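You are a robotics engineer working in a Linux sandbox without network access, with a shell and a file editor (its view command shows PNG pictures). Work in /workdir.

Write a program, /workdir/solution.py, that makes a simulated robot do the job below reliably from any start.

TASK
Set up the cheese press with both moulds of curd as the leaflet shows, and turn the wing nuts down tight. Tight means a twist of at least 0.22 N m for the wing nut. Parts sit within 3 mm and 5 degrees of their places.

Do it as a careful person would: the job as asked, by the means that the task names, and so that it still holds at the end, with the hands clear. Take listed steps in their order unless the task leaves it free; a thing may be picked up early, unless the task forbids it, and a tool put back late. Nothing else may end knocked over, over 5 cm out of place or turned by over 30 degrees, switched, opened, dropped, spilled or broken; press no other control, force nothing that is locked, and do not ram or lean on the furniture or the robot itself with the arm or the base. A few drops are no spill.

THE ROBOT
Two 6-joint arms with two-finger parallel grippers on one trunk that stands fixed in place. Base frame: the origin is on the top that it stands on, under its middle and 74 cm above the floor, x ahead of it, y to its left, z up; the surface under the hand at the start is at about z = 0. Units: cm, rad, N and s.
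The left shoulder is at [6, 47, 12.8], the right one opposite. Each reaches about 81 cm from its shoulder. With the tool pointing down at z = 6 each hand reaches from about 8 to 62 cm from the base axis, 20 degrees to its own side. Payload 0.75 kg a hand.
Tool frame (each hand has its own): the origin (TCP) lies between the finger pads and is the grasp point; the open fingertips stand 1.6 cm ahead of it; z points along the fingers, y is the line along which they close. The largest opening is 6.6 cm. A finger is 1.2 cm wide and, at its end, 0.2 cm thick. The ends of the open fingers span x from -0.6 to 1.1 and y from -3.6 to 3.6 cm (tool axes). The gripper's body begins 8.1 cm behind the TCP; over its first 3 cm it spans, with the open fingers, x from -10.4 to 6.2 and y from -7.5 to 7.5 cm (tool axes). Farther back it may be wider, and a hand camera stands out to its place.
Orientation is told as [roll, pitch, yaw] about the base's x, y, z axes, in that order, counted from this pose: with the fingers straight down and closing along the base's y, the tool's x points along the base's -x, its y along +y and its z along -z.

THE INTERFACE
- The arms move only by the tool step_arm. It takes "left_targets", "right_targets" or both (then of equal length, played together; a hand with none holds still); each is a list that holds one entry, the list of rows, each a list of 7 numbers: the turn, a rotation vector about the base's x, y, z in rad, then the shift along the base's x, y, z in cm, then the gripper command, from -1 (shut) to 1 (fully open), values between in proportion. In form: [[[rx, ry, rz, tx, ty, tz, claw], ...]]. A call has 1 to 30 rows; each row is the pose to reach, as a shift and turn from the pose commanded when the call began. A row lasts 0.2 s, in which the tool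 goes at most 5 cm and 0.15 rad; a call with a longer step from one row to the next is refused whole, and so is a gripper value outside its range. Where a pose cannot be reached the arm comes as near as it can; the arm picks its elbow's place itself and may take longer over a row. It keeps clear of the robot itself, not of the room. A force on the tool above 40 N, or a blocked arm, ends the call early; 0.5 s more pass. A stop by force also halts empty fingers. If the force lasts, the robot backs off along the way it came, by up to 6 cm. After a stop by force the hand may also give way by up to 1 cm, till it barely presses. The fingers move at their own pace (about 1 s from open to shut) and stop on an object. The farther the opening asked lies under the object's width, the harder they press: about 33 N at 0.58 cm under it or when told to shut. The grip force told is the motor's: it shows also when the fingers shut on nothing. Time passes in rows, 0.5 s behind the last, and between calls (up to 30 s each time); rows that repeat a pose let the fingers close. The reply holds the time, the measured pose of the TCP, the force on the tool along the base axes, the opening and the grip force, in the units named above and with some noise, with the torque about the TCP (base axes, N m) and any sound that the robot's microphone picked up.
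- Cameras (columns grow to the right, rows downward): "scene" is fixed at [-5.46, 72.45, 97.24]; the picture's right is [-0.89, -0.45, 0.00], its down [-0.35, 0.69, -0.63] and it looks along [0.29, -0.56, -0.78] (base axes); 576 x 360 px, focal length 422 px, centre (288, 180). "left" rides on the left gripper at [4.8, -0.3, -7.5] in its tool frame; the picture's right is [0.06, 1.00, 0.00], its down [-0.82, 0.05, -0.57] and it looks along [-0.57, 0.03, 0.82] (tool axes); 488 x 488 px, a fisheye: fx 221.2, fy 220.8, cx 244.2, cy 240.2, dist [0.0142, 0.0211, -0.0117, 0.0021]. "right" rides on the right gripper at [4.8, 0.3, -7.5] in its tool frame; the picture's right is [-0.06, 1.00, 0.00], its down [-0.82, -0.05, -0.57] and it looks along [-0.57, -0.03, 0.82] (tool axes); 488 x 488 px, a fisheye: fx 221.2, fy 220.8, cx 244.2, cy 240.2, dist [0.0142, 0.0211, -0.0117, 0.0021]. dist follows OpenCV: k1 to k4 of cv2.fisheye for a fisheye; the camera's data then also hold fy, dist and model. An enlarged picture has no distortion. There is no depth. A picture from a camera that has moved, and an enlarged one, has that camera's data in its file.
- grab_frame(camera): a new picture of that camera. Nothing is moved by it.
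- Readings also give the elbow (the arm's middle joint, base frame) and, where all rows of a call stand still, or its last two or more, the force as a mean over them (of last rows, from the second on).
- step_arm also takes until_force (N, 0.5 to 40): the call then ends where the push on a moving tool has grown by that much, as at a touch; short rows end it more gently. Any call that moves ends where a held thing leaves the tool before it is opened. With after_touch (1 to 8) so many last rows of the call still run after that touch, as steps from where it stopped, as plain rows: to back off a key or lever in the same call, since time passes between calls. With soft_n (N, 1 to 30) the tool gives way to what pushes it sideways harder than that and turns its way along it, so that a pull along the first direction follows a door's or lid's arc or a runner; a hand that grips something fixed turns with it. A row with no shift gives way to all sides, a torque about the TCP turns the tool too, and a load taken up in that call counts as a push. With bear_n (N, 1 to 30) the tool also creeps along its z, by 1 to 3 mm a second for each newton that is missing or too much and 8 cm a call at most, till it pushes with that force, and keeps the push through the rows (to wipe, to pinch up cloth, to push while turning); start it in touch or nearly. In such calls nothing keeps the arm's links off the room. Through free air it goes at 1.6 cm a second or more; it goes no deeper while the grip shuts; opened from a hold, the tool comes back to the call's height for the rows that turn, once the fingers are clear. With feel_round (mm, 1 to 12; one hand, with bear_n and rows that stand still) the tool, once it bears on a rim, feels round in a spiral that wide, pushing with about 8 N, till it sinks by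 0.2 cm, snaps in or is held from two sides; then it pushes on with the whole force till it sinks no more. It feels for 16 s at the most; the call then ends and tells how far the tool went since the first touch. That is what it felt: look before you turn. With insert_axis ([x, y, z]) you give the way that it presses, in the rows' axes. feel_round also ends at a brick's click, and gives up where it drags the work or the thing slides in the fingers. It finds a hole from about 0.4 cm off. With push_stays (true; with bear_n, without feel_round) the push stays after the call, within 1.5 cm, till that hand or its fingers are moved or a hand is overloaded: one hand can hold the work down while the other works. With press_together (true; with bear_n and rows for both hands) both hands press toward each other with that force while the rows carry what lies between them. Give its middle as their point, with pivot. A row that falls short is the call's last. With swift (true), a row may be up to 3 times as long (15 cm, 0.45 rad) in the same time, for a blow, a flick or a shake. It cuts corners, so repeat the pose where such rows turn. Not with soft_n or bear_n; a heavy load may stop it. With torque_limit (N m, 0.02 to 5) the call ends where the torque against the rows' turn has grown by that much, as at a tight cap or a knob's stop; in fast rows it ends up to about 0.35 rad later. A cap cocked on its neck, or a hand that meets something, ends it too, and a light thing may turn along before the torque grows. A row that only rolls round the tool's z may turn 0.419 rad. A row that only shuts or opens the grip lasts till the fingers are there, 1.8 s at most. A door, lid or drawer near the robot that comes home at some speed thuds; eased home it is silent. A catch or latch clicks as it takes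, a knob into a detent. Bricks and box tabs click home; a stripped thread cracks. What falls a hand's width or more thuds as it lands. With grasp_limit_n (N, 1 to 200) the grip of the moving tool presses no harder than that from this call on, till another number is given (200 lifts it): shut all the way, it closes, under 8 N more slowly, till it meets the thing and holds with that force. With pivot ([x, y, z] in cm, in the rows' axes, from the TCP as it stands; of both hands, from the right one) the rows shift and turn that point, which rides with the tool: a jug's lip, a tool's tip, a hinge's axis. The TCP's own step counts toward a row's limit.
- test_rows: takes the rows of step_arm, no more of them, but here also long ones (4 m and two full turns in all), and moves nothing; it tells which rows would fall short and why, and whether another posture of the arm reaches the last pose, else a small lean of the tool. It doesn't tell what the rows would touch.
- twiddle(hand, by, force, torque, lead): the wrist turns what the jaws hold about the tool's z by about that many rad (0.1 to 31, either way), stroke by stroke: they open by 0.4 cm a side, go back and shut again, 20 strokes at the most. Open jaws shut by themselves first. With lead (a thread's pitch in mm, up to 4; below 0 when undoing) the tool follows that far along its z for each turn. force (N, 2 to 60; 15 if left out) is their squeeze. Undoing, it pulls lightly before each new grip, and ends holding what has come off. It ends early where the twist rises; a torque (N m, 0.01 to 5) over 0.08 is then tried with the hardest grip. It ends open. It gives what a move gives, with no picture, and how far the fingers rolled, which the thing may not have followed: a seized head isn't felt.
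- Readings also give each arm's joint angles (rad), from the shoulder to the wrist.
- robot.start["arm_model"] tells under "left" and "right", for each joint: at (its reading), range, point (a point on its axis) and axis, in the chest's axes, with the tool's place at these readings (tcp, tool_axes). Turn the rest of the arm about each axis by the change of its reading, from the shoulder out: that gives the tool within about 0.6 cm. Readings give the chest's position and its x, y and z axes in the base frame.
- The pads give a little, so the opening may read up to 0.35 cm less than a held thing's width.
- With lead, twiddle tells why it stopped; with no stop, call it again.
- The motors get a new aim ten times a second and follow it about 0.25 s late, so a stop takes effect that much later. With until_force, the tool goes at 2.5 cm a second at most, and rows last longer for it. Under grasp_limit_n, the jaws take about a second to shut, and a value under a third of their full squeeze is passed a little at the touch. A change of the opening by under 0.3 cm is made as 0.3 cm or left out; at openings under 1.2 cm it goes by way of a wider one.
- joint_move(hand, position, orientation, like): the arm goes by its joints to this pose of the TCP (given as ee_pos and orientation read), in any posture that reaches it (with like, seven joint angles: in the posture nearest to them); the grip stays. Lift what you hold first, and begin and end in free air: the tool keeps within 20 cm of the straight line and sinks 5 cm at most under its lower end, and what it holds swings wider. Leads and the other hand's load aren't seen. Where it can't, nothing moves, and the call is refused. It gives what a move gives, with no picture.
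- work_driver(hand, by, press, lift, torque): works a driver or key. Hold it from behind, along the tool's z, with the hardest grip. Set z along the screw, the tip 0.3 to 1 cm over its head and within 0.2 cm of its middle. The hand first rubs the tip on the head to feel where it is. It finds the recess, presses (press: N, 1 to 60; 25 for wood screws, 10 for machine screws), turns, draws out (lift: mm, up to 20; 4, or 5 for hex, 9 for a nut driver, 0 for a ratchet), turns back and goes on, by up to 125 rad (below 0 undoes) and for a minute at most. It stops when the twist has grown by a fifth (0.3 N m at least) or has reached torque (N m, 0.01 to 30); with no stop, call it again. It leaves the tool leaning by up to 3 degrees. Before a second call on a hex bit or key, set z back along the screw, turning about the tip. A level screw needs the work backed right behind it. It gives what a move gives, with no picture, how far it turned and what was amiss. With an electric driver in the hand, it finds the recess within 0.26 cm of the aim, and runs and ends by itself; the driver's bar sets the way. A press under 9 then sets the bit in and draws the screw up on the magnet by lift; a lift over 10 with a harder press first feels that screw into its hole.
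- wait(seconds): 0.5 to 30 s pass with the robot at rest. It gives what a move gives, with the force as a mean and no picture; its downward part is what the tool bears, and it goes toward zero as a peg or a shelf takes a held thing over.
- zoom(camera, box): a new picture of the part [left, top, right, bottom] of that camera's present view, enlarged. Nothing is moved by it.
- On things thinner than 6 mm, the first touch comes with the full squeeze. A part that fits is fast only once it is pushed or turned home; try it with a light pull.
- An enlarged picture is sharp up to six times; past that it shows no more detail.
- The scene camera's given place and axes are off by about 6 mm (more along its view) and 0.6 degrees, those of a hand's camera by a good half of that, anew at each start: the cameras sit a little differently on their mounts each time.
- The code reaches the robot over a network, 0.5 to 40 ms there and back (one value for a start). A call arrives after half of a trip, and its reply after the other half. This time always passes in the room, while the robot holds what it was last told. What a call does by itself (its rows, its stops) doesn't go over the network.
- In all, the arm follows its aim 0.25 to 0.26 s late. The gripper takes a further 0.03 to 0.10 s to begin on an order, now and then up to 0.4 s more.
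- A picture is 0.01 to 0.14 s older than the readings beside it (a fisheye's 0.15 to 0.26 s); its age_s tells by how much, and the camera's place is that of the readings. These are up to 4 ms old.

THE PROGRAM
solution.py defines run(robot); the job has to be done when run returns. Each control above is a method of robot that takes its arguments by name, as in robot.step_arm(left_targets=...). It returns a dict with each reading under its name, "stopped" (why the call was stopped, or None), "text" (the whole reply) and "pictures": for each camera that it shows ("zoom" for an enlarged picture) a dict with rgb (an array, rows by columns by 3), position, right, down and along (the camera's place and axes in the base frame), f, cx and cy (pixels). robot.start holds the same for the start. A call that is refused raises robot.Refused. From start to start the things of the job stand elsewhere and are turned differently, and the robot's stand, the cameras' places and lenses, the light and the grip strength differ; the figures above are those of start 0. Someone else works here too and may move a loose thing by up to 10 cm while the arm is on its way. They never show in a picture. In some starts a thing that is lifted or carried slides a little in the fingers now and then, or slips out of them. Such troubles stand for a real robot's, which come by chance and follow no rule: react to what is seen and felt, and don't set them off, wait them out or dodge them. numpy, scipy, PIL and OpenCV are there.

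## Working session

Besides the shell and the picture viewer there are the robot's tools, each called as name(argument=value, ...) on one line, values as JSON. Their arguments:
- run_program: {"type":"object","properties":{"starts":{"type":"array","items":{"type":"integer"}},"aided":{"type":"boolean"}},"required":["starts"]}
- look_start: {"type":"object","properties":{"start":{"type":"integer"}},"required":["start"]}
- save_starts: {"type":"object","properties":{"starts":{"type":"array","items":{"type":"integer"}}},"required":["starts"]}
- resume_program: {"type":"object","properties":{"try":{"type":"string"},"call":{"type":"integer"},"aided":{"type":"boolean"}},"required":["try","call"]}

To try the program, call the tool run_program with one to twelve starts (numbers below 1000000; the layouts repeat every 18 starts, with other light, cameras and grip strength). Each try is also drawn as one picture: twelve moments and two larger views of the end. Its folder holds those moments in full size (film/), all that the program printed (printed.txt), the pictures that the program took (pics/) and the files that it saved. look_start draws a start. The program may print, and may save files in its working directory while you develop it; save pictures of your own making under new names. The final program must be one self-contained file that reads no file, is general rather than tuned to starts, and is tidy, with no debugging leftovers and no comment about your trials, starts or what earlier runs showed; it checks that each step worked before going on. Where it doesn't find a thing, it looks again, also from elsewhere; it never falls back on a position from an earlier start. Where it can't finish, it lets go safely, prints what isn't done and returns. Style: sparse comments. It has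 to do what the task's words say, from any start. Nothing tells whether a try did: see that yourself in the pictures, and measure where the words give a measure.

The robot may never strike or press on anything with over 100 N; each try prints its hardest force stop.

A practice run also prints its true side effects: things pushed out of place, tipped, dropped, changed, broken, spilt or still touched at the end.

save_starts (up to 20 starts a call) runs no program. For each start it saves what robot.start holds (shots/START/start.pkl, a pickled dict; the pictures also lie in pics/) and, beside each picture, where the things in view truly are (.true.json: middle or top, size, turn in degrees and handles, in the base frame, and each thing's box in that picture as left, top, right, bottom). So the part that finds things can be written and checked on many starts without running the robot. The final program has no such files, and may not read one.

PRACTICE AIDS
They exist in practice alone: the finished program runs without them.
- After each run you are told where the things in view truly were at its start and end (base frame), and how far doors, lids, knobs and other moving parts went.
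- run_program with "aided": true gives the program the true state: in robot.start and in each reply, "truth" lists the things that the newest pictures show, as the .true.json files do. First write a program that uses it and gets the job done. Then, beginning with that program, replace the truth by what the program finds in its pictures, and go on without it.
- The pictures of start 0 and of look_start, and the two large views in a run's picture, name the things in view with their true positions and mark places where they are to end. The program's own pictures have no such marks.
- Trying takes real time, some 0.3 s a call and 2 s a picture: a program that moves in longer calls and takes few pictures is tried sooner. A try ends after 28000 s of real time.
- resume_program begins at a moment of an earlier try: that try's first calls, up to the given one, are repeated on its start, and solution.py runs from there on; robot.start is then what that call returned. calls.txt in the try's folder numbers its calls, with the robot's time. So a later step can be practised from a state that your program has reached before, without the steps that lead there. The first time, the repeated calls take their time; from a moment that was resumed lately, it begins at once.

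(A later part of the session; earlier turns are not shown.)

```bash
cd /workdir && cat src/c_vision.py src/d_arm.py
```

```text
# ---------------------------------------------------------------- vision

class Picture:
    def __init__(self, data):
        self.rgb = cv2.GaussianBlur(data["rgb"].astype(np.float32), (0, 0), 0.6)
        self.focal = np.array([data["f"], data.get("fy", data["f"])])
        self.centre = np.array([data["cx"], data["cy"]])
        self.dist = data.get("dist")
        axes = np.column_stack([data["right"], data["down"], data["along"]])
        self.told = frame(data["position"], turn_of(axes))
        self.pose = self.told
        self.blockers = []
        self.tensors = {}

    def pixel(self, P):
        """Where points in the camera's own frame show."""
        if self.dist is None:
            return P[..., :2] / np.maximum(P[..., 2:], 1e-3) * self.focal + self.centre
        r = norm(P[..., :2], axis=-1, keepdims=True) + 1e-9
        t = np.arctan2(r, P[..., 2:])
        return P[..., :2] / r * t * np.polyval([*self.dist[::-1], 1], t * t) * self.focal + self.centre

    def project(self, P):
        return self.pixel(apply(inv(self.pose), P))

    def shows(self, uv, margin=4):
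        ok = np.all((uv > margin) & (uv < np.array(self.rgb.shape[1::-1]) - margin), -1)
        if self.dist is not None:
            ok &= norm(uv - self.centre, axis=-1) < 1.08 * self.focal[0]
        return ok

    def clear(self, P, others=(), margin=0.08):
        """Which points are in view, with no finger or other thing before them."""
        ok = self.shows(self.project(P))
        for pose, solids in itertools.chain(self.blockers, others):
            back = inv(pose)
            eye, local = apply(back, self.pose[:3, 3]), apply(back, P)
            for solid in solids:
                near = np.flatnonzero(ok & solid.maybe_hides(eye, local))
                L = local[near]
                ok[near] = ~solid.hides(eye, L, margin) | (solid.outside(L) < margin) & ~solid.hides(eye, L, -0.025)
        return ok

    def outline(self, shape, pose, others=()):
        E = shape.outline(apply(inv(pose), self.pose[:3, 3]))
        return E[self.clear(apply(pose, E[:, :3]), others)]

    def normals(self, E, pose):
        """The pixel of each edge point and the edge's normal there."""
        uv = self.project(apply(pose, E[:, :3]))
        t = self.project(apply(pose, E[:, :3] + 0.01 * E[:, 3:6])) - uv
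        return uv, t[:, ::-1] * (-1, 1) / (norm(t, axis=1, keepdims=True) + 1e-12)

    def scale(self, point):
        """Pixels for one cm at that point."""
        P = apply(inv(self.pose), point)
        return self.focal[0] / (norm(P) if self.dist is not None else max(P[2], 1.0))

    def grain(self, shape=None, pose=None):
        """How many pixels an edge may stray from its model."""
        return max(1.0, (self.focal[0] / 221) ** 0.5, shape.rough * self.scale(pose[:3, 3]) if shape else 0)

    @staticmethod
    def sample(image, uv):
        uv = (uv - 0.5).astype(np.float32)
        return cv2.remap(image, uv[..., 0], uv[..., 1], cv2.INTER_LINEAR, borderMode=cv2.BORDER_REPLICATE)

    def find_edges(self, uv, n, reach, hue):
        """The likeliest edge along each normal: its offset in pixels and a weight."""
        s = np.arange(-np.ceil(reach) - 1, np.ceil(reach) + 1.1, 0.5)
        path, along = uv[:, None] + s[None, :, None] * n[:, None], (n[:, ::-1] * (1, -1))[:, None]
        colours = sum(self.sample(self.rgb, path + k * along) for k in (-1.2, 0, 1.2)) / 3
        colours[hue] = 150 * (colours[hue] + 30) / (colours[hue].mean(2, keepdims=True) + 30)
        slope = norm(colours[:, 2:] - colours[:, :-2], axis=2)
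        a, b, c, s = slope[:, :-2], slope[:, 1:-1], slope[:, 2:], s[2:-2]
        strength = b / (colours[:, 2:-2].mean(2) + 60)
        merit = np.where((b >= a) & (b > c), strength / (strength + 0.06) * np.exp(-0.7 * (s / reach) ** 2), 0)
        i, j = np.arange(len(uv)), merit.argmax(1)
        offset = s[j] + 0.25 * (a - c)[i, j] / np.minimum((a - 2 * b + c)[i, j], -1e-6)
        return offset, np.where(merit[i, j] > 0, np.clip((strength[i, j] - 0.015) / 0.05, 0, 1), 0)

    def tensor(self, blur):
        """The local direction of edges, whatever their contrast."""
        blur = float(np.clip(2 ** (np.round(2 * np.log2(blur)) / 2), 0.7, 8))
        if blur not in self.tensors:
            image = np.log(cv2.GaussianBlur(self.rgb, (0, 0), 0.5 * blur) + 40)
            gx, gy = (cv2.Sobel(image, cv2.CV_32F, *d, scale=max(1, blur / 2) / 8) for d in ((1, 0), (0, 1)))
            xx, yy, xy = (cv2.GaussianBlur(p.sum(2), (0, 0), 0.6 * blur) for p in (gx * gx, gy * gy, gx * gy))
            self.tensors[blur] = np.dstack([xx - yy, 2 * xy]) / (xx + yy + 8e-4)[..., None]
        return self.tensors[blur]

    def match(self, shape, pose, nudges, blur, others=()):
        """How well the picture's edges run along the shape's, for each nudge of its pose."""
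        E = self.outline(shape, pose, others)
        if len(E) < 8:
            return np.full(len(nudges), -1.0)
        E = E[::len(E) // 100 + 1]
        R, back = turn(nudges[:, :3]) @ pose[:3, :3], inv(self.pose)
        P, Q = (apply(back, np.einsum("kij,nj->kni", R, L) + (pose[:3, 3] + nudges[:, 3:])[:, None])
                for L in (E[:, :3], E[:, :3] + 0.01 * E[:, 3:6]))
        uv = self.pixel(P)
        t = self.pixel(Q) - uv
        t /= norm(t, axis=2, keepdims=True) + 1e-12
        S = self.sample(self.tensor(blur), uv)
        return ((S[..., 0] * (t[..., 1] ** 2 - t[..., 0] ** 2) - S[..., 1] * 2 * t[..., 0] * t[..., 1])
                * self.shows(uv)).mean(1)


WIDE, NEAR = (14, 12, 10, 8, 6, 4, 3, 2.5, 2, 1.5, 1.5), (6, 4, 3, 2.5, 2, 1.5, 1.5)


def fit(picture, shape, pose, spread, reaches=NEAR, others=()):
    """Fit a pose to the picture's edges. spread is the covariance of the nudge that is allowed.

    Gives the pose, its covariance, the share of the visible outline that was found, and that outline's size.
    """
    start, prior, cov, share, E = pose, inv(spread), spread, 0.0, []
    grain = picture.grain(shape, pose)
    for reach in np.maximum(np.array(reaches) * picture.grain(), 1.5 * grain):
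        E = picture.outline(shape, pose, others)
        if len(E) < 8:
            return pose, spread, 0.0, len(E)
        uv, n = picture.normals(E, pose)
        offset, weight = picture.find_edges(uv, n, reach, E[:, 6] > 0)
        _, J = jacobian(lambda d: (picture.project(apply(nudged(pose, d), E[:, :3])) * n).sum(1), 6)
        d, drift = np.zeros(6), gap(pose, start)
        for width in (0.6, 0.4, 0.3, 0.25):
            w = weight / (1 + ((J @ d - offset) / (width * reach)) ** 2) ** 1.5 / (0.45 * reach) ** 2
            cov = inv(J.T @ (J * w[:, None]) + prior)
            d = cov @ (J.T @ (w * offset) - prior @ drift)
        pose = nudged(pose, d)
        share = np.mean((np.abs(J @ d - offset) < 0.7 * grain) & (weight > 0.1))
    return pose, cov, share, len(E)


def spread_of(angles, lengths):
    return np.diag(np.r_[rad(np.broadcast_to(angles, 3)), np.broadcast_to(lengths, 3)] ** 2)


# ---------------------------------------------------------------- arms

SHOULDER_JOINT, ROLL_JOINT = np.eye(6)[[1, 5]]


class Arm:
    """One arm, in true coordinates: the readings corrected by the errors that calibration finds."""
    # Joint zeros, tilt and shift of the arm's base, turn and shift of the camera on its mount.
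    ERRORS = np.r_[rad([2, 1.5, 1.5, 3.5, 2.5, 2]), rad([0.6] * 2), [0.6] * 3, rad([0.4] * 3), [0.35] * 3]
    JERK = np.array([1.6, 0, 3.2, 1.8, 2.1, 1.6]) * 1e-3

    def __init__(self, rig, side):
        self.rig, self.side, self.sign = rig, side, 1 if side == "left" else -1
        self.chain = Chain(rig.reply["arm_model"][side], rig.reply["chest position"])
        self.errors = np.zeros(len(self.ERRORS))
        self.slack, self.strain, self.claw = np.zeros(6), np.zeros(6), 1.0
        self.load = self.grasp = self.hold = self.stopped = None
        self.read()
        self.aimed = self.q
        self.eye = inv(self.chain.pose(self.q)) @ Picture(rig.reply["pictures"][side]).told

    def read(self):
        told = {key[len(self.side) + 1:]: v for key, v in self.rig.reply.items() if key.startswith(self.side + "_")}
        tool = frame(told["ee_pos"], Rotation.from_euler("xyz", told["orientation"]).as_rotvec()) @ frame(v=(0, np.pi, 0))
        angles = np.array(told["joint angles"])[Chain.JOINTS]
        pose, J = self.chain.motion(angles)
        weights = 1 / np.r_[[0.001] * 3, [0.007] * 3]
        J, miss = J * weights[:, None], gap(tool, pose) * weights
        self.q = angles + np.linalg.solve(J.T @ J + np.eye(6) / 0.0008 ** 2, J.T @ miss)
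        self.width, self.force, self.torque = told["grip_width"], np.array(told["wrist_force"]), np.array(told["torque"])

    def footing(self, errors):
        return frame(self.chain.shoulder + errors[8:11], (*errors[6:8], 0)) @ frame(-self.chain.shoulder)

    def tool(self, q, errors=None):
        errors = self.errors if errors is None else errors
        return self.footing(errors) @ self.chain.pose(q + errors[:6])

    def camera(self, q, errors=None):
        errors = self.errors if errors is None else errors
        return self.tool(q, errors) @ self.eye @ frame(errors[14:], errors[11:14])

    @property
    def pose(self):
        return self.tool(self.q)

    @property
    def wound(self):
        """The last joint's angle, clockwise from behind."""
        return self.chain.signs[5] * self.q[5]

    @property
    def play(self):
        """How far friction lets each joint trail its aim."""
        return np.array([4.5, 4 + 0.17 * norm(self.pose[:2, 3] - self.chain.shoulder[:2]), 8, 2, 2.6, 4.5]) * 1e-3

    def off_base(self, T):
        """How far the hand keeps from the zone round the arm's foot that the robot will not enter."""
        P = apply(T, OPEN_HAND)
        return np.hypot(norm(P[:, :2] - self.chain.shoulder[:2], axis=1), 3 * (P[:, 2] - 7.5).clip(0)).min() - 11.2

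    def solve(self, T, near=None, margin=0.06):
        """The readings at which the tool truly has pose T, or None."""
        T = inv(self.footing(self.errors)) @ T
        q = self.chain.solve(T, np.zeros(6) if near is None else near)
        if q is None:
            return None
        q = q - self.errors[:6]
        return q if self.chain.within(q, margin) and min(q[2], q[2] + self.errors[2]) > 0.2 + 2 * margin else None

    def call(self, name, turned=0.0, **options):
        """Work one of the robot's controls; turned is the change of the joints' aims. False if it was stopped."""
        try:
            before, self.rig.reply = self.q, getattr(self.rig.robot, name)(**options)
        except self.rig.robot.Refused as refusal:
            raise Trouble(f"the robot refused a move: {refusal}") from None
        for arm in self.rig.arms:
            arm.read()
        self.stopped, self.aimed = self.rig.reply["stopped"], self.aimed + turned
        behind = self.slack + turned - (self.q - before)
        self.slack = np.clip(behind, -self.play, self.play)
        self.strain = self.strain + behind - self.slack
        if self.stopped:
            self.aimed, self.slack, self.strain = self.q, self.play * (0, 1, 1, 0, 0, 0), np.zeros(6)
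        return not self.stopped

    def holds(self):
        if self.stopped:
            self.aim([np.zeros(6)] * 4)
        return self.width > 0.1

    def wake(self):
        """Command the pose that is read, so that the joints' aims are known."""
        self.aimed, self.slack = self.q, self.play * (0, 1, 1, 0, 0, 0)
        self.call("joint_move", hand=self.side, **{name: list(self.rig.reply[f"{self.side}_{key}"]) for name, key in (
            ("position", "ee_pos"), ("orientation", "orientation"), ("like", "joint angles"))})

    def aim(self, turns, **options):
        """Send the joints' aims through these changes, a row each."""
        base = self.chain.pose(self.aimed)
        rows = [[*map(float, gap(self.chain.pose(self.aimed + d), base)), self.claw] for d in turns]
        return self.call("step_arm", turns[-1], **{self.side + "_targets": [rows]}, **options)

    def follow(self, path, speed=3.6, **options):
        """Go through the joint angles of path, leading each joint by its friction. False if stopped."""
        knots = np.vstack([self.q, path])
        poses = [self.chain.pose(q) for q in knots]
        steps = np.array([gap(b, a) for a, b in zip(poses, poses[1:])])
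        length = np.r_[0, np.cumsum(np.maximum(norm(steps[:, 3:], axis=1) / speed, norm(steps[:, :3], axis=1) / 0.105) + 1e-6)]
        n = int(np.ceil(length[-1]))
        marks = np.linspace(0, 1, n + 1) if n < 4 else np.cumsum(np.r_[0, 0.5, np.ones(n - 1), 0.5]) / n
        qs = np.column_stack([np.interp(marks * length[-1], length, column) for column in knots.T])
        for first in range(1, len(qs), 28):
            lead, turns = self.slack, []
            for before, q in zip(qs[first - 1:], qs[first:first + 28]):
                lead = np.clip(lead + 6 * (q - before), -self.play, self.play)
                turns.append(q + lead - self.q - self.slack)
            if not self.aim(turns + turns[-1:] * (first + 28 >= len(qs)), **options):
                return False
        return True

    def straight(self, goal, start=None):
        """Joint angles along the straight line to goal, or None."""
        q = self.q if start is None else start
        begin, path = self.tool(q), []
        way = gap(goal, begin)
        for t in np.linspace(0, 1, int(max(norm(way[3:]) / 1.5, norm(way[:3]) / 0.1)) + 2)[1:]:
            q = self.solve(nudged(begin, t * way), q, 0.01)
            if q is None:
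                return None
            path.append(q)

    def move(self, goal, **options):
        path = self.straight(goal)
        if path is None:
            raise Trouble("a pose is out of reach")
        return self.follow(path, **options)

    def leverage(self, q):
        """How far the tool sinks for a turn of the shoulder."""
        return -self.chain.motion(q + self.errors[:6])[1][5, 1]

    def sink(self, depth):
        """Lower the tool by the shoulder alone, which keeps it from jerking sideways."""
        return self.follow([self.q + SHOULDER_JOINT * depth / self.leverage(self.q)], speed=0.3)

    def poise(self, goal, height):
        """Go to where the shoulder alone has that far to lower the tool to goal."""
        q = self.solve(goal, self.q, 0.0)
        if q is None:
            raise Trouble("a pose is out of reach")
        self.move(self.tool(q - SHOULDER_JOINT * height / self.leverage(q)), speed=0.6)

    def settle(self, goal, within, point=(0, 0, 0), spin=0.02, tries=8):
        """Set the other joints so that the shoulder alone can lower a point of the tool to its place."""
        offset, scale = frame(point), np.r_[0.008, 0.008, spin, [within] * 3]
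        for _ in range(tries):
            here = self.pose @ offset
            miss = gap(goal @ offset, here) / scale
            J = jacobian(lambda d: gap(self.tool(self.q + d) @ offset, here), 6)[1] / scale[:, None]
            options = []
            for used in itertools.product((0, 1), repeat=5):
                A = J * np.insert(used, 1, 1)
                step = np.linalg.solve(A.T @ A + np.eye(6) * 300, A.T @ miss)
                options.append((np.sum((miss - J @ step) ** 2) + np.sum((A * self.JERK) ** 2), step * (1 - SHOULDER_JOINT)))
            step = min(options, key=lambda option: option[0])[1]
            say("  settle", options[0][0], miss * scale, step * 1e3)  #D
            if options[0][0] < 2 or not step.any():
                return
            self.follow([self.q + step])

    def roll(self, angle, step=0.14, **options):
        """Turn the last joint alone; a positive angle is clockwise from behind. False if stopped."""
        n = int(abs(angle) / step) + 1
        for first in range(0, n, 28):
            turns = [ROLL_JOINT * self.chain.signs * angle * (k + 1) / n for k in range(min(28, n - first))]
            if not self.aim(turns + turns[-1:] * 2, **options):
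                return False
        return True

    def height_over(self, goal):
        return self.pose[2, 3] - goal[2, 3]

    def relax(self):
        """Take back what the aims have run ahead of the joints."""
        self.aim([-self.strain - self.slack] * 2)
        self.strain, self.slack = np.zeros(6), np.zeros(6)

    def rise(self, height):
        goal = shifted(self.pose, UP * height)
        for _ in range(3):
            if self.height_over(goal) < -0.4:
                self.move(goal, speed=1.5)

    def grip(self, width, limit=None):
        self.claw = float(np.clip(width / 3.3 - 1, -1, 1))
        self.aim([np.zeros(6)] * 3, **({"grasp_limit_n": limit} if limit else {}))

    def look(self, at=None, span=None):
        """A picture of the hand's camera, or an enlarged one of span cm round a point."""
        if at is None:
            data = self.rig.robot.grab_frame(camera=self.side)["pictures"][self.side]
        else:
            lens = self.rig.lenses[self.side]
            lens.pose = self.camera(self.q)
            half, size = np.clip(span * lens.scale(at) / 2, 41, 115), np.array(lens.rgb.shape[1::-1])
            middle = np.clip(lens.project(at), half, size - half)
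            box = [*map(float, middle - half), *map(float, middle + half)]
            data = self.rig.robot.zoom(camera=self.side, box=box)["pictures"]["zoom"]
        picture = Picture(data)
        picture.arm, picture.width = self, self.width
        picture.q = self.chain.solve(picture.told @ inv(self.eye), self.q)
        if picture.q is None:
            picture.q = self.q
        return self.locate(picture)

    def look_at(self, shape, pose):
        near = 2 * shape.radius * self.rig.lenses[self.side].focal[0] / norm(pose[:3, 3] - self.camera(self.q)[:3, 3]) > 230
        return self.look() if near and shape.radius > 4 else self.look(apply(pose, shape.middle), 2 * shape.radius + 2)

    def locate(self, picture):
        picture.pose, picture.tool = self.camera(picture.q), self.tool(picture.q)
        picture.blockers = [(picture.tool, fingers(round(picture.width, 1)) + [RAIL])]
        return picture


class Rig:
    """The robot, and the fit of both arms' errors and the press's place to all that the cameras saw."""

    def __init__(self, robot):
        self.robot, self.reply = robot, robot.start
        self.lenses = {side: Picture(robot.start["pictures"][side]) for side in ("left", "right")}
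        self.arms = [Arm(self, side) for side in self.lenses]
        self.spread = np.r_[Arm.ERRORS, Arm.ERRORS, 30, 30, 1]
        self.guess, self.state = np.zeros(len(self.spread)), np.zeros(len(self.spread))
        self.cov, self.sightings = np.diag(self.spread ** 2), []

    @property
    def press(self):
        return flat(*self.state[-3:-1], 0, self.state[-1])

    def assume(self, pose):
        self.guess[-3:] = self.state[-3:] = pose[0, 3], pose[1, 3], yaw_of(pose)

    def share(self, arm):
        n = len(Arm.ERRORS)
        return np.r_[np.arange(n) + n * self.arms.index(arm), -3, -2, -1]

    def expect(self, arm, q, thing, x):
        """Where the press or the fingers should stand as the camera sees it."""
        pose = flat(*x[-3:-1], 0, x[-1]) if thing is PRESS else arm.tool(q, x[:-3])
        return inv(arm.camera(q, x[:-3])) @ pose

    def note(self, picture, thing, pose, cov):
        self.sightings.append(dict(arm=picture.arm, q=picture.q, thing=thing, camera=picture.pose, pose=pose, at=None,
                                   white=np.linalg.cholesky(inv(cov + spread_of(0.04, 0.02))).T))
        for _ in range(4):
            A, b = np.diag(self.spread ** -2.0), (self.guess - self.state) / self.spread ** 2
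            for s in self.sightings:
                part = self.share(s["arm"])
                x = self.state[part]
                if s["at"] is None or np.abs((x - s["at"]) / self.spread[part]).max() > 0.25:
                    s["at"] = x
                    s["miss"], s["J"] = jacobian(lambda d: s["white"] @ gap(
                        s["pose"], s["camera"] @ self.expect(s["arm"], s["q"], s["thing"], x + d)), len(x))
                miss = s["miss"] + s["J"] @ (x - s["at"])
                weight = 1 / (1 + miss @ miss / 40) if s is not self.sightings[-1] or _ else 1
                A[np.ix_(part, part)] += weight * s["J"].T @ s["J"]
                b[part] -= weight * s["J"].T @ miss
            self.cov = inv(A)
            self.state = self.state + self.cov @ b
        for arm in self.arms:
            arm.errors = self.state[self.share(arm)[:-3]]
```

```bash
cd /workdir && cat src/e_find.py src/f_plan.py
```

```text
# ---------------------------------------------------------------- finding things

# Ranges of log(red / green) and log(blue / green), taken against the table's grey.
TINTS = {"blue": ((-1.5, -0.12), (0.1, 1.2)), "red": ((0.55, 3), (-0.7, 0.4)), "wood": ((0.1, 0.6), (-1.1, -0.2)),
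         "brass": ((-0.15, 0.65), (-3, -0.3)), "curd": ((-0.15, 0.25), (-0.8, -0.07)), "grey": ((-0.2, 0.2), (-0.3, 0.25))}


def tinted(rgb, grey, colour):
    c = np.log((rgb + 8) / (grey + 8))
    (r0, r1), (b0, b1) = TINTS[colour]
    red, blue = c[..., 0] - c[..., 1], c[..., 2] - c[..., 1]
    return (red > r0) & (red < r1) & (blue > b0) & (blue < b1)


def disc(radius):
    return cv2.getStructuringElement(cv2.MORPH_ELLIPSE, (2 * radius + 1,) * 2)


class Chart:
    """The table from above, as one picture shows it."""
    CELL = 0.25

    def __init__(self, picture, z, known=()):
        eye = picture.pose[:3, 3]
        low = np.maximum(eye[:2] - 1.4 * eye[2], (-6, -66))
        high = np.minimum(eye[:2] + 1.4 * eye[2], (62, 66))
        xs, ys = (np.arange(a, b, self.CELL) for a, b in zip(low, high))
        P = grid(xs, ys, [z]).reshape(len(xs), len(ys), 3)
        self.low, self.z = low, z
        self.rgb = picture.sample(picture.rgb, picture.project(P))
        few = P[1::3, 1::3]
        seen = picture.clear(few.reshape(-1, 3), known, 0.25).reshape(few.shape[:2]) & (norm(few - eye, axis=2) < 1.7 * eye[2])
        self.seen = cv2.erode(cv2.resize(seen.astype(np.uint8), P.shape[1::-1], interpolation=cv2.INTER_NEAREST), disc(2)) > 0
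        self.grey = np.median(self.rgb[self.seen], 0) if self.seen.any() else np.full(3, 128.0)

    def patches(self, mask, close=2):
        """Middle, area, length, breadth and direction of each patch of the mask."""
        mask = cv2.morphologyEx((mask & self.seen).astype(np.uint8), cv2.MORPH_CLOSE, disc(close))
        found = []
        for contour in cv2.findContours(mask, cv2.RETR_EXTERNAL, cv2.CHAIN_APPROX_NONE)[0]:
            corners = cv2.boxPoints(cv2.minAreaRect(contour))[:, ::-1] * self.CELL + self.low
            short, long = sorted((corners[1] - corners[0], corners[2] - corners[1]), key=norm)
            found.append((corners.mean(0), cv2.contourArea(contour) * self.CELL ** 2, norm(long), norm(short),
                          np.arctan2(long[1], long[0])))
        return sorted(found, key=lambda patch: -patch[1])


def search(picture, shape, pose, reach, step, swing=0.0, others=()):
    """The pose near the given one, on the same level, whose outline agrees best with the picture."""
    shifts = np.arange(-reach, reach + step / 2, step)
    yaws = np.linspace(-swing, swing, 2 * int(np.ceil(swing * shape.radius / step / 2)) + 1)
    nudges = grid([0], [0], yaws, shifts, shifts, [0])
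    blur = 0.7 * step * picture.scale(apply(pose, shape.middle))
    scores = np.concatenate([picture.match(shape, pose, part, blur, others)
                             for part in np.array_split(nudges, len(nudges) // 4000 + 1)])
    return nudged(pose, nudges[scores.argmax()]), scores.max()


def home_in(picture, shape, pose, spread, blurs=(6, 4, 3, 2), others=(), patch=None):
    """Like search, but for all six freedoms: narrows a cloud of poses down to those that agree best."""
    random, mean = np.random.default_rng(0), np.zeros(6)
    for blur in blurs:
        nudges = random.multivariate_normal(mean, spread, 600 if patch else 1500)
        scores = picture.match(shape, pose, nudges, blur, others)
        if patch and shape.vivid:
            scores += [2 * patch.overlap(nudged(pose, d)) for d in nudges]
        best = nudges[np.argsort(-scores)[:25]]
        mean, spread = best.mean(0), np.cov(best.T) + 0.1 * spread
    return nudged(pose, mean)


def camera_spread(picture, pose, angle, length):
    """How a thing seems to move when the camera's pose is that uncertain."""
    G = jacobian(lambda d: gap(picture.pose @ inv(nudged(picture.pose, d)) @ pose, pose), 6)[1]
    return G @ spread_of(angle, length) @ G.T


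def find_press(picture):
    chart = Chart(picture, BASE_TOP)
    for middle, area, *_, yaw in chart.patches(tinted(chart.rgb, chart.grey, "wood"))[:2]:
        for quarter in (0, 1) if area > 120 else ():
            pose = search(picture, PRESS, flat(*middle, 0, wrap(yaw + quarter * np.pi / 2, np.pi)), 4, 0.7, 0.25)[0]
            pose = home_in(picture, PRESS, pose, spread_of((4, 4, 1.5), (0.5, 0.5, 1)))
            pose, cov, share, n = fit(picture, PRESS, pose, camera_spread(picture, pose, 3, 1.5), WIDE)
            if share > 0.7 and n > 120:
                return pose, cov
    return None


def level_spread(shape, length):
    """How far a thing that stands on a known level may seem to be off."""
    return spread_of((1, 1, 10 if shape.period or shape is CARD else 0.01), (length, length, 0.25))


def find_card(picture):
    eye, tries = picture.pose[:3, 3], []
    for x, y in grid(np.arange(42, 75, 10), np.arange(-30, 31, 10) + eye[1]):
        if len(picture.outline(CARD, flat(x, y, 0, -np.pi / 2))) > 70:
            tries.append(search(picture, CARD, flat(x, y, 0, -np.pi / 2), 5, 1, 0.4))
    for pose, _ in sorted(tries, key=lambda t: -t[1])[:3]:
        pose, _, share, n = fit(picture, CARD, pose, level_spread(CARD, 2), WIDE[3:])
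        if share > 0.7 and n > 80:
            return pose
    return None


def seeds(chart, shape):
    """Places and turns at which such a thing might stand."""
    if shape is NUT:
        light = np.log(chart.rgb.mean(2) + 20)
        rough = np.abs(light - cv2.medianBlur((light * 40).astype(np.uint8), 25) / 40) > 0.13
        coloured = cv2.dilate((~tinted(chart.rgb, chart.grey, "grey")).astype(np.uint8), disc(3)) > 0
        mask = rough & ~coloured
    else:
        mask = tinted(chart.rgb, chart.grey, shape.colour)
    low, high = {PAN: (40, 320), BAR: (25, 190), MOULD: (3, 90), FOLLOWER: (8, 70)}.get(shape, (0.7, 22))
    return [flat(*middle, 0, yaw) for middle, area, length, _, yaw in chart.patches(mask, 1)
            if low < area < high and length < 4 * shape.radius + 3][:8]


def coloured_like(picture, shape, pose, grey, others):
    P = apply(pose, shape.skin)
    P = P[picture.clear(P, others)]
    if shape is not MOULD:
        P = P[picture.clear(P, [(pose, shape.solids)])]
    if len(P) < 3:
        return tilt_of(pose) > 1
    return tinted(picture.sample(picture.rgb, picture.project(P)[None])[0], grey, shape.colour).mean() > 0.22


def on_bare_table(picture, shape, pose, grey, others):
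    P = apply(pose, circle(shape.radius + 0.6, 0, 24)[:, :3])
    P = P[picture.clear(P, [*others, (pose, shape.solids)], 0.3)]
    rgb = picture.sample(picture.rgb, picture.project(P)[None])[0] if len(P) else np.zeros((1, 3))
    return np.mean(tinted(rgb, grey, "grey") & (rgb.sum(1) > 0.45 * grey.sum())) > 0.72


def in_view(picture, shape, pose, others):
    return len(picture.outline(shape, pose, others)) / max(1, len(shape.outline(apply(inv(pose), picture.pose[:3, 3]))))


def merit(picture, shape, pose, share, others):
    """How strongly the picture bears out a fitted pose, from 0 to 1."""
    agrees = picture.match(shape, pose, np.zeros((1, 6)), picture.grain(shape, pose), others)[0]
    return (share + agrees) / 2


def spot(picture, shape, guess, reach, others=()):
    """Find a standing part near a guess; gives its pose and the merit of that."""
    step = max(0.035 * shape.radius, 0.1 * reach, 1.2 / picture.scale(guess[:3, 3]))
    swing = 0 if not shape.period else np.pi / 2 if shape is NUT else 0.2
    pose, _ = search(picture, shape, guess, reach, step, swing, others)
    reaches = np.clip(np.array(NEAR) / 4 * step * picture.scale(pose[:3, 3]), 1.5, None)
    pose, _, share, _ = fit(picture, shape, pose, level_spread(shape, 2 * step), reaches, others)
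    return pose, merit(picture, shape, pose, share, others)


class Patch:
    """The picture round a part, seen head on, with the signs of the part that no known thing accounts for: its
    colour, or for a pale part on the grey table its edges."""
    SIZE = 96

    def __init__(self, picture, shape, middle, grey, things):
        ray, size = middle - picture.pose[:3, 3], norm(shape.shell - shape.middle, axis=1).max()
        view = frame(picture.pose[:3, 3], np.pi * (ray / norm(ray) - UP) / norm(ray / norm(ray) - UP)) @ frame(v=(np.pi, 0, 0))
        self.shape, self.back, self.zoom = shape, inv(view), self.SIZE * norm(ray) / (3.4 * size)
        steps = (np.arange(self.SIZE) + 0.5 - self.SIZE / 2) / self.zoom
        P = apply(view, grid(steps, steps, [1]) * norm(ray))
        rgb = picture.sample(picture.rgb, picture.project(P).reshape(self.SIZE, -1, 2))
        self.counts = picture.clear(P, [(pose, thing.solids) for pose, thing in things]).reshape(rgb.shape[:2])
        behind = np.full(self.counts.shape, "table", object)
        for pose, thing in sorted(things, key=lambda known: known[0][2, 3]):
            behind[self.cover(pose, thing)] = thing.colour

        def amid(mask):
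            return cv2.erode(mask.astype(np.uint8), disc(3)) > 0

        signs = tinted(rgb, grey, shape.colour)
        if shape.vivid:
            signs = cv2.morphologyEx(signs.astype(np.uint8), cv2.MORPH_CLOSE, disc(3 if shape.rough else 1)) > 0
            self.counts &= ~signs | amid(behind != shape.colour)
        else:
            slope = norm(np.gradient(np.log(cv2.GaussianBlur(rgb.mean(2), (0, 0), 1) + 20)), axis=0)
            signs = (signs | tinted(rgb, grey, "grey")) & amid(np.isin(behind, ("wood", "blue")))
            signs |= (slope > 0.04) & amid((behind == "table") & self.counts)
        self.signs = signs & self.counts

    def cover(self, pose, shape):
        mask = np.zeros((self.SIZE,) * 2, np.uint8)
        for solid in shape.solids:
            P = apply(self.back @ pose, solid.corners)
            uv = P[:, 1::-1] / P[:, 2:].clip(1) * self.zoom + self.SIZE / 2 - 0.5
            cv2.fillConvexPoly(mask, cv2.convexHull((4 * uv).astype(np.int32)), 1, shift=2)
        return mask > 0 if shape.vivid or shape is not self.shape else cv2.dilate(mask, disc(3)) > 0

    def overlap(self, pose):
        """How well the part in that pose accounts for the signs, from 0 to 1."""
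        inside, count = self.cover(pose, self.shape), np.count_nonzero
        whole = count(inside & self.counts | self.signs) if self.shape.vivid else count(self.signs)
        return count(inside & self.signs) / max(whole, (0.5 if self.shape.vivid else 0.15) * count(inside), 1)


def laid(shape, tilt, yaw):
    """A part on the table with its middle over the origin, tilted toward its -y."""
    pose = frame(v=(tilt, 0, 0)) @ frame(-shape.middle)
    return flat(0, 0, -lowest(pose, shape.solids), yaw) @ pose


def attitudes(shape):
    """The poses in which a part can lie."""
    for tilt in shape.rests:
        span = (np.pi if shape in (BAR, SPRING, COLLAR) else 2 * np.pi) if 1 < tilt < 3 else shape.period or 0.01
        for yaw in np.arange(0, span, min(0.3, 0.09 + 0.4 / shape.radius)):
            yield laid(shape, tilt, yaw)


def likely_poses(picture, patch, place, reach, others):
    """The ways in which a part may lie near a place, with a score for each, the best first."""
    shape = patch.shape
    step = min(0.25 + 0.06 * shape.radius, reach / 3)
    found = [search(picture, shape, shifted(attitude, place), reach, step, others=others) for attitude in attitudes(shape)]
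    return sorted(((pose, score + patch.overlap(pose)) for pose, score in found), key=lambda entry: -entry[1])


def size_up(picture, patch, guess, reach, others, level):
    """Like spot, for a part that may have fallen over; unless level, it may lie askew on something."""
    shape, about_middle = patch.shape, np.eye(6)
    middle, eye = apply(guess, shape.middle), picture.pose[:3, 3]
    about_middle[3:, :3] = np.cross(np.eye(3), middle - guess[:3, 3])
    angles, depth = ((6 if shape is NUT else 0.2,) * 2 + (8,), 0.25) if level else (14, 2 * reach)
    spread = about_middle @ spread_of(angles, (reach / 2, reach / 2, depth)) @ about_middle.T
    blurs = np.array((0.5, 0.35, 0.25, 0.18, 0.12)) * min(reach, 0.4 * shape.radius) * picture.scale(middle)
    rough = home_in(picture, shape, guess, spread, blurs, others, patch)
    pose, _, share, _ = fit(picture, shape, rough, spread / 2, NEAR, others)
    pose = rough if shape.rough else pose
    worth, overlap = merit(picture, shape, pose, share, others) + 2 * shape.rough, patch.overlap(pose)
    worth = (worth + overlap) / 2 - 0.1 if shape.vivid else min(worth, overlap - 0.12)
    ray = apply(pose, shape.middle) - eye
    if level or lowest(pose, shape.solids) < 0.04 * norm(ray):
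        if tilt_of(pose) < 0.25 / shape.radius ** 0.5:
            pose = flat(*apply(pose, shape.middle), yaw_of(pose)) @ frame(-shape.middle)
        pose = shifted(pose, -ray * lowest(pose, shape.solids) / ray[2])
    return pose, worth


def standing(pose):
    return tilt_of(pose) < 0.01 and pose[2, 3] < 0.3


# ---------------------------------------------------------------- planning

# Height of the fingertips on the part, its width there, the spare opening, the squeeze, and where and how it is taken.
Grip = collections.namedtuple("Grip", "tip width spare force y yaw", defaults=(0, 0))
BY_WINGS, EDGEWISE = Grip(0.8, 4.32, 1.4, 30, 0, np.pi / 2), Grip(-0.6, 2.0, 2.0, 40)
GRIPS = {PAN: [Grip(1.0, 0.28, 1.8, 30, 4.84, yaw) for yaw in (0, np.pi)], MOULD: [Grip(3.1, 5.8, 0.8, 20)],
         FOLLOWER: [Grip(2.5, 2.8, 1.8, 30)], BAR: [Grip(0.45, 3.6, 2.0, 40)], SPRING: [Grip(1.2, 2.15, 1.8, 20)],
         COLLAR: [Grip(0.2, 2.55, 1.8, 30)],
         NUT: [BY_WINGS] + [Grip(0.25, 1.84, 1.6, 30, 0, yaw) for yaw in (0, 0.5, -0.5)]}
RELEASE, LOOK = 0.9, 3.5
# A part's place: on what (None for the table), where on that, and how high above it the part begins to engage
# and to be guided.
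Seat = collections.namedtuple("Seat", "base place entry neck", defaults=(0, 0))
Plan = collections.namedtuple("Plan", "cost arm grip hold take", defaults=[None] * 4)


def hold_of(shape, grip, lean):
    """The part's pose in the tool's frame."""
    pad = frame((0 if grip is BY_WINGS else 0.25, 0, FINGERTIP - 0.5))
    height = grip.tip + 0.5 * (abs(np.cos(lean)) + abs(np.sin(lean)))
    side = frame(shape.middle, (np.pi / 2, 0, 0)) if grip is EDGEWISE else np.eye(4)
    return pad @ inv(side @ hand_pose((0, grip.y, height), grip.yaw, lean))


def depth_round(shape, pose, tool, width):
    """How far the fingers reach down past the part's top."""
    return apply(pose, shape.shell)[:, 2].max() - lowest(tool, fingers(round(width, 1)))


def off_table(tool, width, skim=False):
    """The tool's pose with the fingertips just clear of the table if they would touch it, or if they are to skim it."""
    clear = lowest(tool, fingers(round(width, 1))) - 0.12
    return shifted(tool, -UP * clear) if skim or clear < 0 else tool


def skimmed(shape, pose):
    return shape is NUT and tilt_of(pose) > 1 and pose[2, 3] < 2


def readings(shape, pose):
    """The poses to plan a grasp by: either end of a fallen part may do as its top, and a fallen nut is taken level."""
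    if tilt_of(pose) > 0.5 and shape in (SPRING, COLLAR, BAR):
        return [pose, pose @ frame(2 * shape.middle, (np.pi, 0, 0))]
    return [pose @ flat(0, 0, 0, -np.arctan(pose[2, 0] / pose[2, 1])) if skimmed(shape, pose) else pose]


def screwed(shape, seat):
    return shape is NUT and seat.base is PRESS


def as_set(shape, hold, seat):
    """The hold to aim by. A nut is set on with the hand upright; on the table a part may rock the last bit by itself."""
    lean = np.pi - tilt_of(hold)
    spare = lean if screwed(shape, seat) else min(shape.rocks, lean - rad(30)) if standing(seat.place) else 0
    if spare <= 1e-3:
        return hold
    axis = np.cross(hold[:3, 2], -UP)
    level = nudged(hold, np.r_[spare * axis / norm(axis), 0, 0, 0])
    return level if screwed(shape, seat) else level @ frame(UP * lowest(inv(level) @ hold, shape.solids))


class Space:
    """The things that a hand has to keep clear of."""

    def __init__(self, things):
        clouds = [apply(pose, shape.shell) for pose, shape in things]
        self.points, self.count = np.vstack(clouds), len(things)
        self.owner, self.squares = np.repeat(np.arange(self.count), [len(c) for c in clouds]), norm(self.points, axis=1) ** 2

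    def room(self, tool, width, load=None):
        """The distance of each thing, and of the table, from the hand and what it holds."""
        room = np.r_[np.full(self.count, 9.0), lowest(tool, HAND) - 0.7]
        bodies = [(tool, solid, 0.5) for solid in HAND] + [(tool, solid, 0) for solid in fingers(round(min(width, 6.6), 1))]
        if load is not None:
            bodies += [(tool @ load[1], solid, 0) for solid in load[0].solids]
            room[-1] = min(room[-1], lowest(tool @ load[1], load[0].solids))
        for pose, solid, spare in bodies:
            middle = apply(pose, solid.middle)
            near = np.flatnonzero(self.squares - self.points @ (2 * middle) < (solid.radius + 3.5) ** 2 - middle @ middle)
            if len(near):
                np.minimum.at(room, self.owner[near], solid.outside((self.points[near] - pose[:3, 3]) @ pose[:3, :3]) - spare)
        return room

    def free_places(self, shape):
        """Poses at which the part could stand on the table, each with the free margin round it."""
        P = np.unique(self.points[self.points[:, 2] < 12, :2].round(), axis=0)
        half = np.abs(shape.shell[:, :2]).max(0) if shape.radius > 4 else np.zeros(2)
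        yaws = np.arange(0, 3.1, np.pi / (8 if half.any() else 2)) if shape.period else [0]
        for x, y, yaw in grid(range(9, 47, 3), range(-33, 34, 3), yaws):
            local = (P - (x, y)) @ turn(UP * yaw)[:2, :2]
            margin = norm((np.abs(local) - half).clip(0), axis=1).min() - shape.radius * (shape.radius < 4)
            if margin > 1.5 and x - abs(turn(UP * yaw)[0, :2]) @ half > 3:
                yield flat(x, y, 0, yaw), margin


def raised(arm, q, height):
    """Joint angles from q up to a height, drawing in where the arm is too short."""
    path, T = [q], arm.tool(q)
    while T[2, 3] < height - 0.01:
        T = shifted(T, UP * min(2, height - T[2, 3]))
        inward = (arm.chain.shoulder - T[:3, 3]) * (1, 1, 0)
        for _ in range(6):
            q = arm.solve(T, path[-1], 0.02)
            if q is not None:
                break
            T = shifted(T, inward / norm(inward) * np.sign(norm(inward) - 30))
        else:
            return None
        path.append(q)


def ways(arm, goal):
    """Ways to the goal that rise to some level and swing over, directly or by a detour; each is a list of legs."""
    def beside(q, angle, aside=0.0, drop=0.0):
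        return arm.solve(shifted(arm.tool(q), turn(UP * angle) @ (10, aside, -drop)), q)

    angles, floor = np.arange(8) * np.pi / 4, min(arm.pose[2, 3], arm.tool(goal)[2, 3])
    for level in np.arange(floor, max(floor, 33) + 1, 3):
        up, down = raised(arm, arm.q, level), raised(arm, goal, level)
        if up is None or down is None:
            continue
        start, end, climb = up[-1], down[-1], arm.tool(goal)[2, 3] - level
        home = arm.solve(hand_pose((24, arm.sign * 28, level), 0))
        detours = [[]] + [[beside(q, angle)] for q in (start, end) for angle in angles]
        if arm.load:
            detours += [[beside(end, angle, aside, max(0, climb)), beside(end, angle)] for angle in angles
                        for aside in ((0,) if climb > 4 else (15, -15))]
        detours += [] if home is None else [[home], [np.r_[home[:5], start[5]], np.r_[home[:5], end[5]]]]
        for stops in ([start, *vias, end] for vias in detours if all(q is not None for q in vias)):
            legs = [np.linspace(a, b, int(np.abs(b - a) @ (30, 30, 20, 12, 12, 7)) + 2)[1:] for a, b in zip(stops, stops[1:])]
            yield [leg for leg in (up[1:], *legs, down[-2::-1]) if len(leg)]


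def route(arm, goal, space):
    """The shortest free way to the goal. A load is kept low, and off the press, where it can be."""
    load, ends = arm.load and (arm.load.shape, arm.hold), [arm.pose, arm.tool(goal)]
    allowed = [np.minimum(room, 0.7 * room) - 0.1 for room in (space.room(T, arm.width, load) for T in ends)]
    floor, to_press = min(9, *(T[2, 3] for T in ends)) - 0.5, inv(arm.rig.press)

    @functools.cache
    def safe(q, margin):
        T = arm.tool(np.array(q))
        away = [norm(T[:2, 3] - E[:2, 3]) for E in ends]
        needed = np.minimum(margin, np.min([a + 0.4 * d for a, d in zip(allowed, away)], 0))
        return (T[2, 3] > floor and (arm.off_base(T) > 0 or min(away) < 1)
                and np.all(space.room(T, arm.width, load) > needed))

    def cost(legs):
        knots = np.vstack([arm.q, *legs])
        knots = knots[np.linspace(0, len(knots) - 1, 12).astype(int)]
        lengths = np.abs(np.diff(knots, axis=0)) @ (40, 40, 20, 5, 5, 3)
        if load:
            P = apply(to_press, [apply(arm.tool(q), arm.hold[:3, 3]) for q in (knots[1:] + knots[:-1]) / 2])
            lengths *= (0.4 + P[:, 2] / 6) * (1 + 2 * np.all(np.abs(P[:, :2]) < (15, 9), 1))
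        return lengths.sum() + 4 * len(legs)

    options = sorted(ways(arm, goal), key=cost)
    for margin, legs in itertools.product((1.35 if load and load[0] is PAN else 2.2, 1.0), options):
        if all(safe(tuple(q), margin) for first in (2, 0, 1, 3) for leg in legs for q in leg[first::4]):
            return legs
    raise Trouble("there is no free way for the hand")


def within_reach(arm, pose):
    return norm(pose[:3, 3] - arm.chain.shoulder) < 72


def stance(arm, space, pose, period, hold, width, rise, shunned, roll=0.0, least=0.15):
    """The cost and tool pose of the best way to stand at a part's pose, with room to rise from there."""
    options = []
    for yaw in np.arange(0, 6.2, period or np.pi / 12):
        T = pose @ flat(0, 0, 0, yaw) @ inv(hold)
        if T[2, 2] > -0.5 or abs(T[2, 1]) > 0.72 or arm.off_base(T) < 0.5:
            continue
        top = arm.solve(shifted(T, UP * rise), margin=0.09)
        q = None if top is None else arm.solve(T, top, 0.09)
        if q is not None and min(q[2], top[2]) > 0.5:
            cost = ((np.pi - tilt_of(T)) / 0.35) ** 2 + (T[2, 1] / 0.15) ** 2 + 0.05 * (arm.chain.signs[5] * q[5] - roll) ** 2 + q[3] ** 2
            cost += 0.15 / (min(q[2], top[2]) - 0.2) ** 2 + 0.5 / arm.off_base(T) ** 2
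            cost += sum(4 for other, S in shunned if other is arm and norm(gap(T, S) * (4, 4, 4, 1, 1, 1)) < 2.5)
            options.append((cost, T))
    best = (np.inf, None)
    for cost, T in sorted(options, key=lambda option: option[0]):
        if cost < best[0]:
            room = np.min([space.room(shifted(T, UP * z), width) for z in np.linspace(0, rise, 4)], 0)
            cost += np.sum((0.8 / (room.clip(0.05) + 0.1)) ** 2) if room.min() > least else np.inf
            best = min(best, (cost, T), key=lambda option: option[0])
    return best


def takings(arms, space, shape, pose, shunned, leans=(0, 10, -10, 20, -20, 30, -30, 40)):
    """The ways to take a part, the best first. One that lies on its side is taken with the hand leaning to its top."""
    plans, arms = [], [arm for arm in arms if within_reach(arm, pose)]
    grips = [EDGEWISE] if shape is BAR and abs(pose[2, 1]) > 0.7 else GRIPS[shape]
    for pose, arm, grip in itertools.product(readings(shape, pose), arms, grips):
        slants = [side * (tilt_of(pose) - rad(lean)) for side in (1, -1) for lean in (0, 15, 25, 35, 42, 48, 54)]
        for lean in slants if tilt_of(pose) > 0.5 and grip is not EDGEWISE else rad(leans):
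            hold, width = hold_of(shape, grip, lean), grip.width + grip.spare
            cost, T = stance(arm, space, pose, shape.period, hold, width, shape.height - grip.tip + LOOK - 1, shunned)
            if T is not None:
                take = off_table(T, width, skimmed(shape, pose))
                plans.append(Plan(cost + (shape is NUT and grip is not BY_WINGS), arm, grip, inv(take) @ T @ hold, take))
    return sorted(plans, key=lambda p: p.cost)


def giving(arm, space, shape, grip, hold, seat, place, shunned):
    """The cost and tool pose of the best way to put a held part in a seat."""
    if screwed(shape, seat) and (grip is not BY_WINGS or tilt_of(hold) < rad(173) or norm(hold[:2, 3]) > 0.3):
        return np.inf, None
    rise = ROD_TIP - 1 if shape is PAN and seat.base is PRESS else seat.entry + LOOK
    return stance(arm, space, place, None if screwed(shape, seat) else shape.period, as_set(shape, hold, seat),
                  grip.width + RELEASE, rise, shunned, -2.4 * screwed(shape, seat), -0.3 if arm.load else 0.15)


def cheapest(plans, space, shape, seat, place, shunned, limit=np.inf):
    """The best of these ways to take a part, counting what it costs to put it in the seat."""
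    best = Plan(limit)
    for p in plans:
        if p.cost < best.cost:
            cost = p.cost + giving(p.arm, space, shape, p.grip, p.hold, seat, place, shunned)[0]
            best = min(best, p._replace(cost=cost), key=lambda option: option.cost)
    return best


def handy(places, arms, *points):
    """The free places, ordered by how well they suit these arms and lie on the way between the points."""
    def cost(place):
        pose, margin = place
        reaches = [norm(pose[:2, 3] - arm.chain.shoulder[:2]) for arm in arms]
        return (sum(max(0, r - 44) ** 2 / 60 + max(0, 26 - r) ** 2 / 16 for r in reaches) + 8 / margin ** 2
                + 0.03 * sum(norm(pose[:2, 3] - point[:2]) for point in points))
    return [pose for pose, _ in sorted(places, key=cost)]
```

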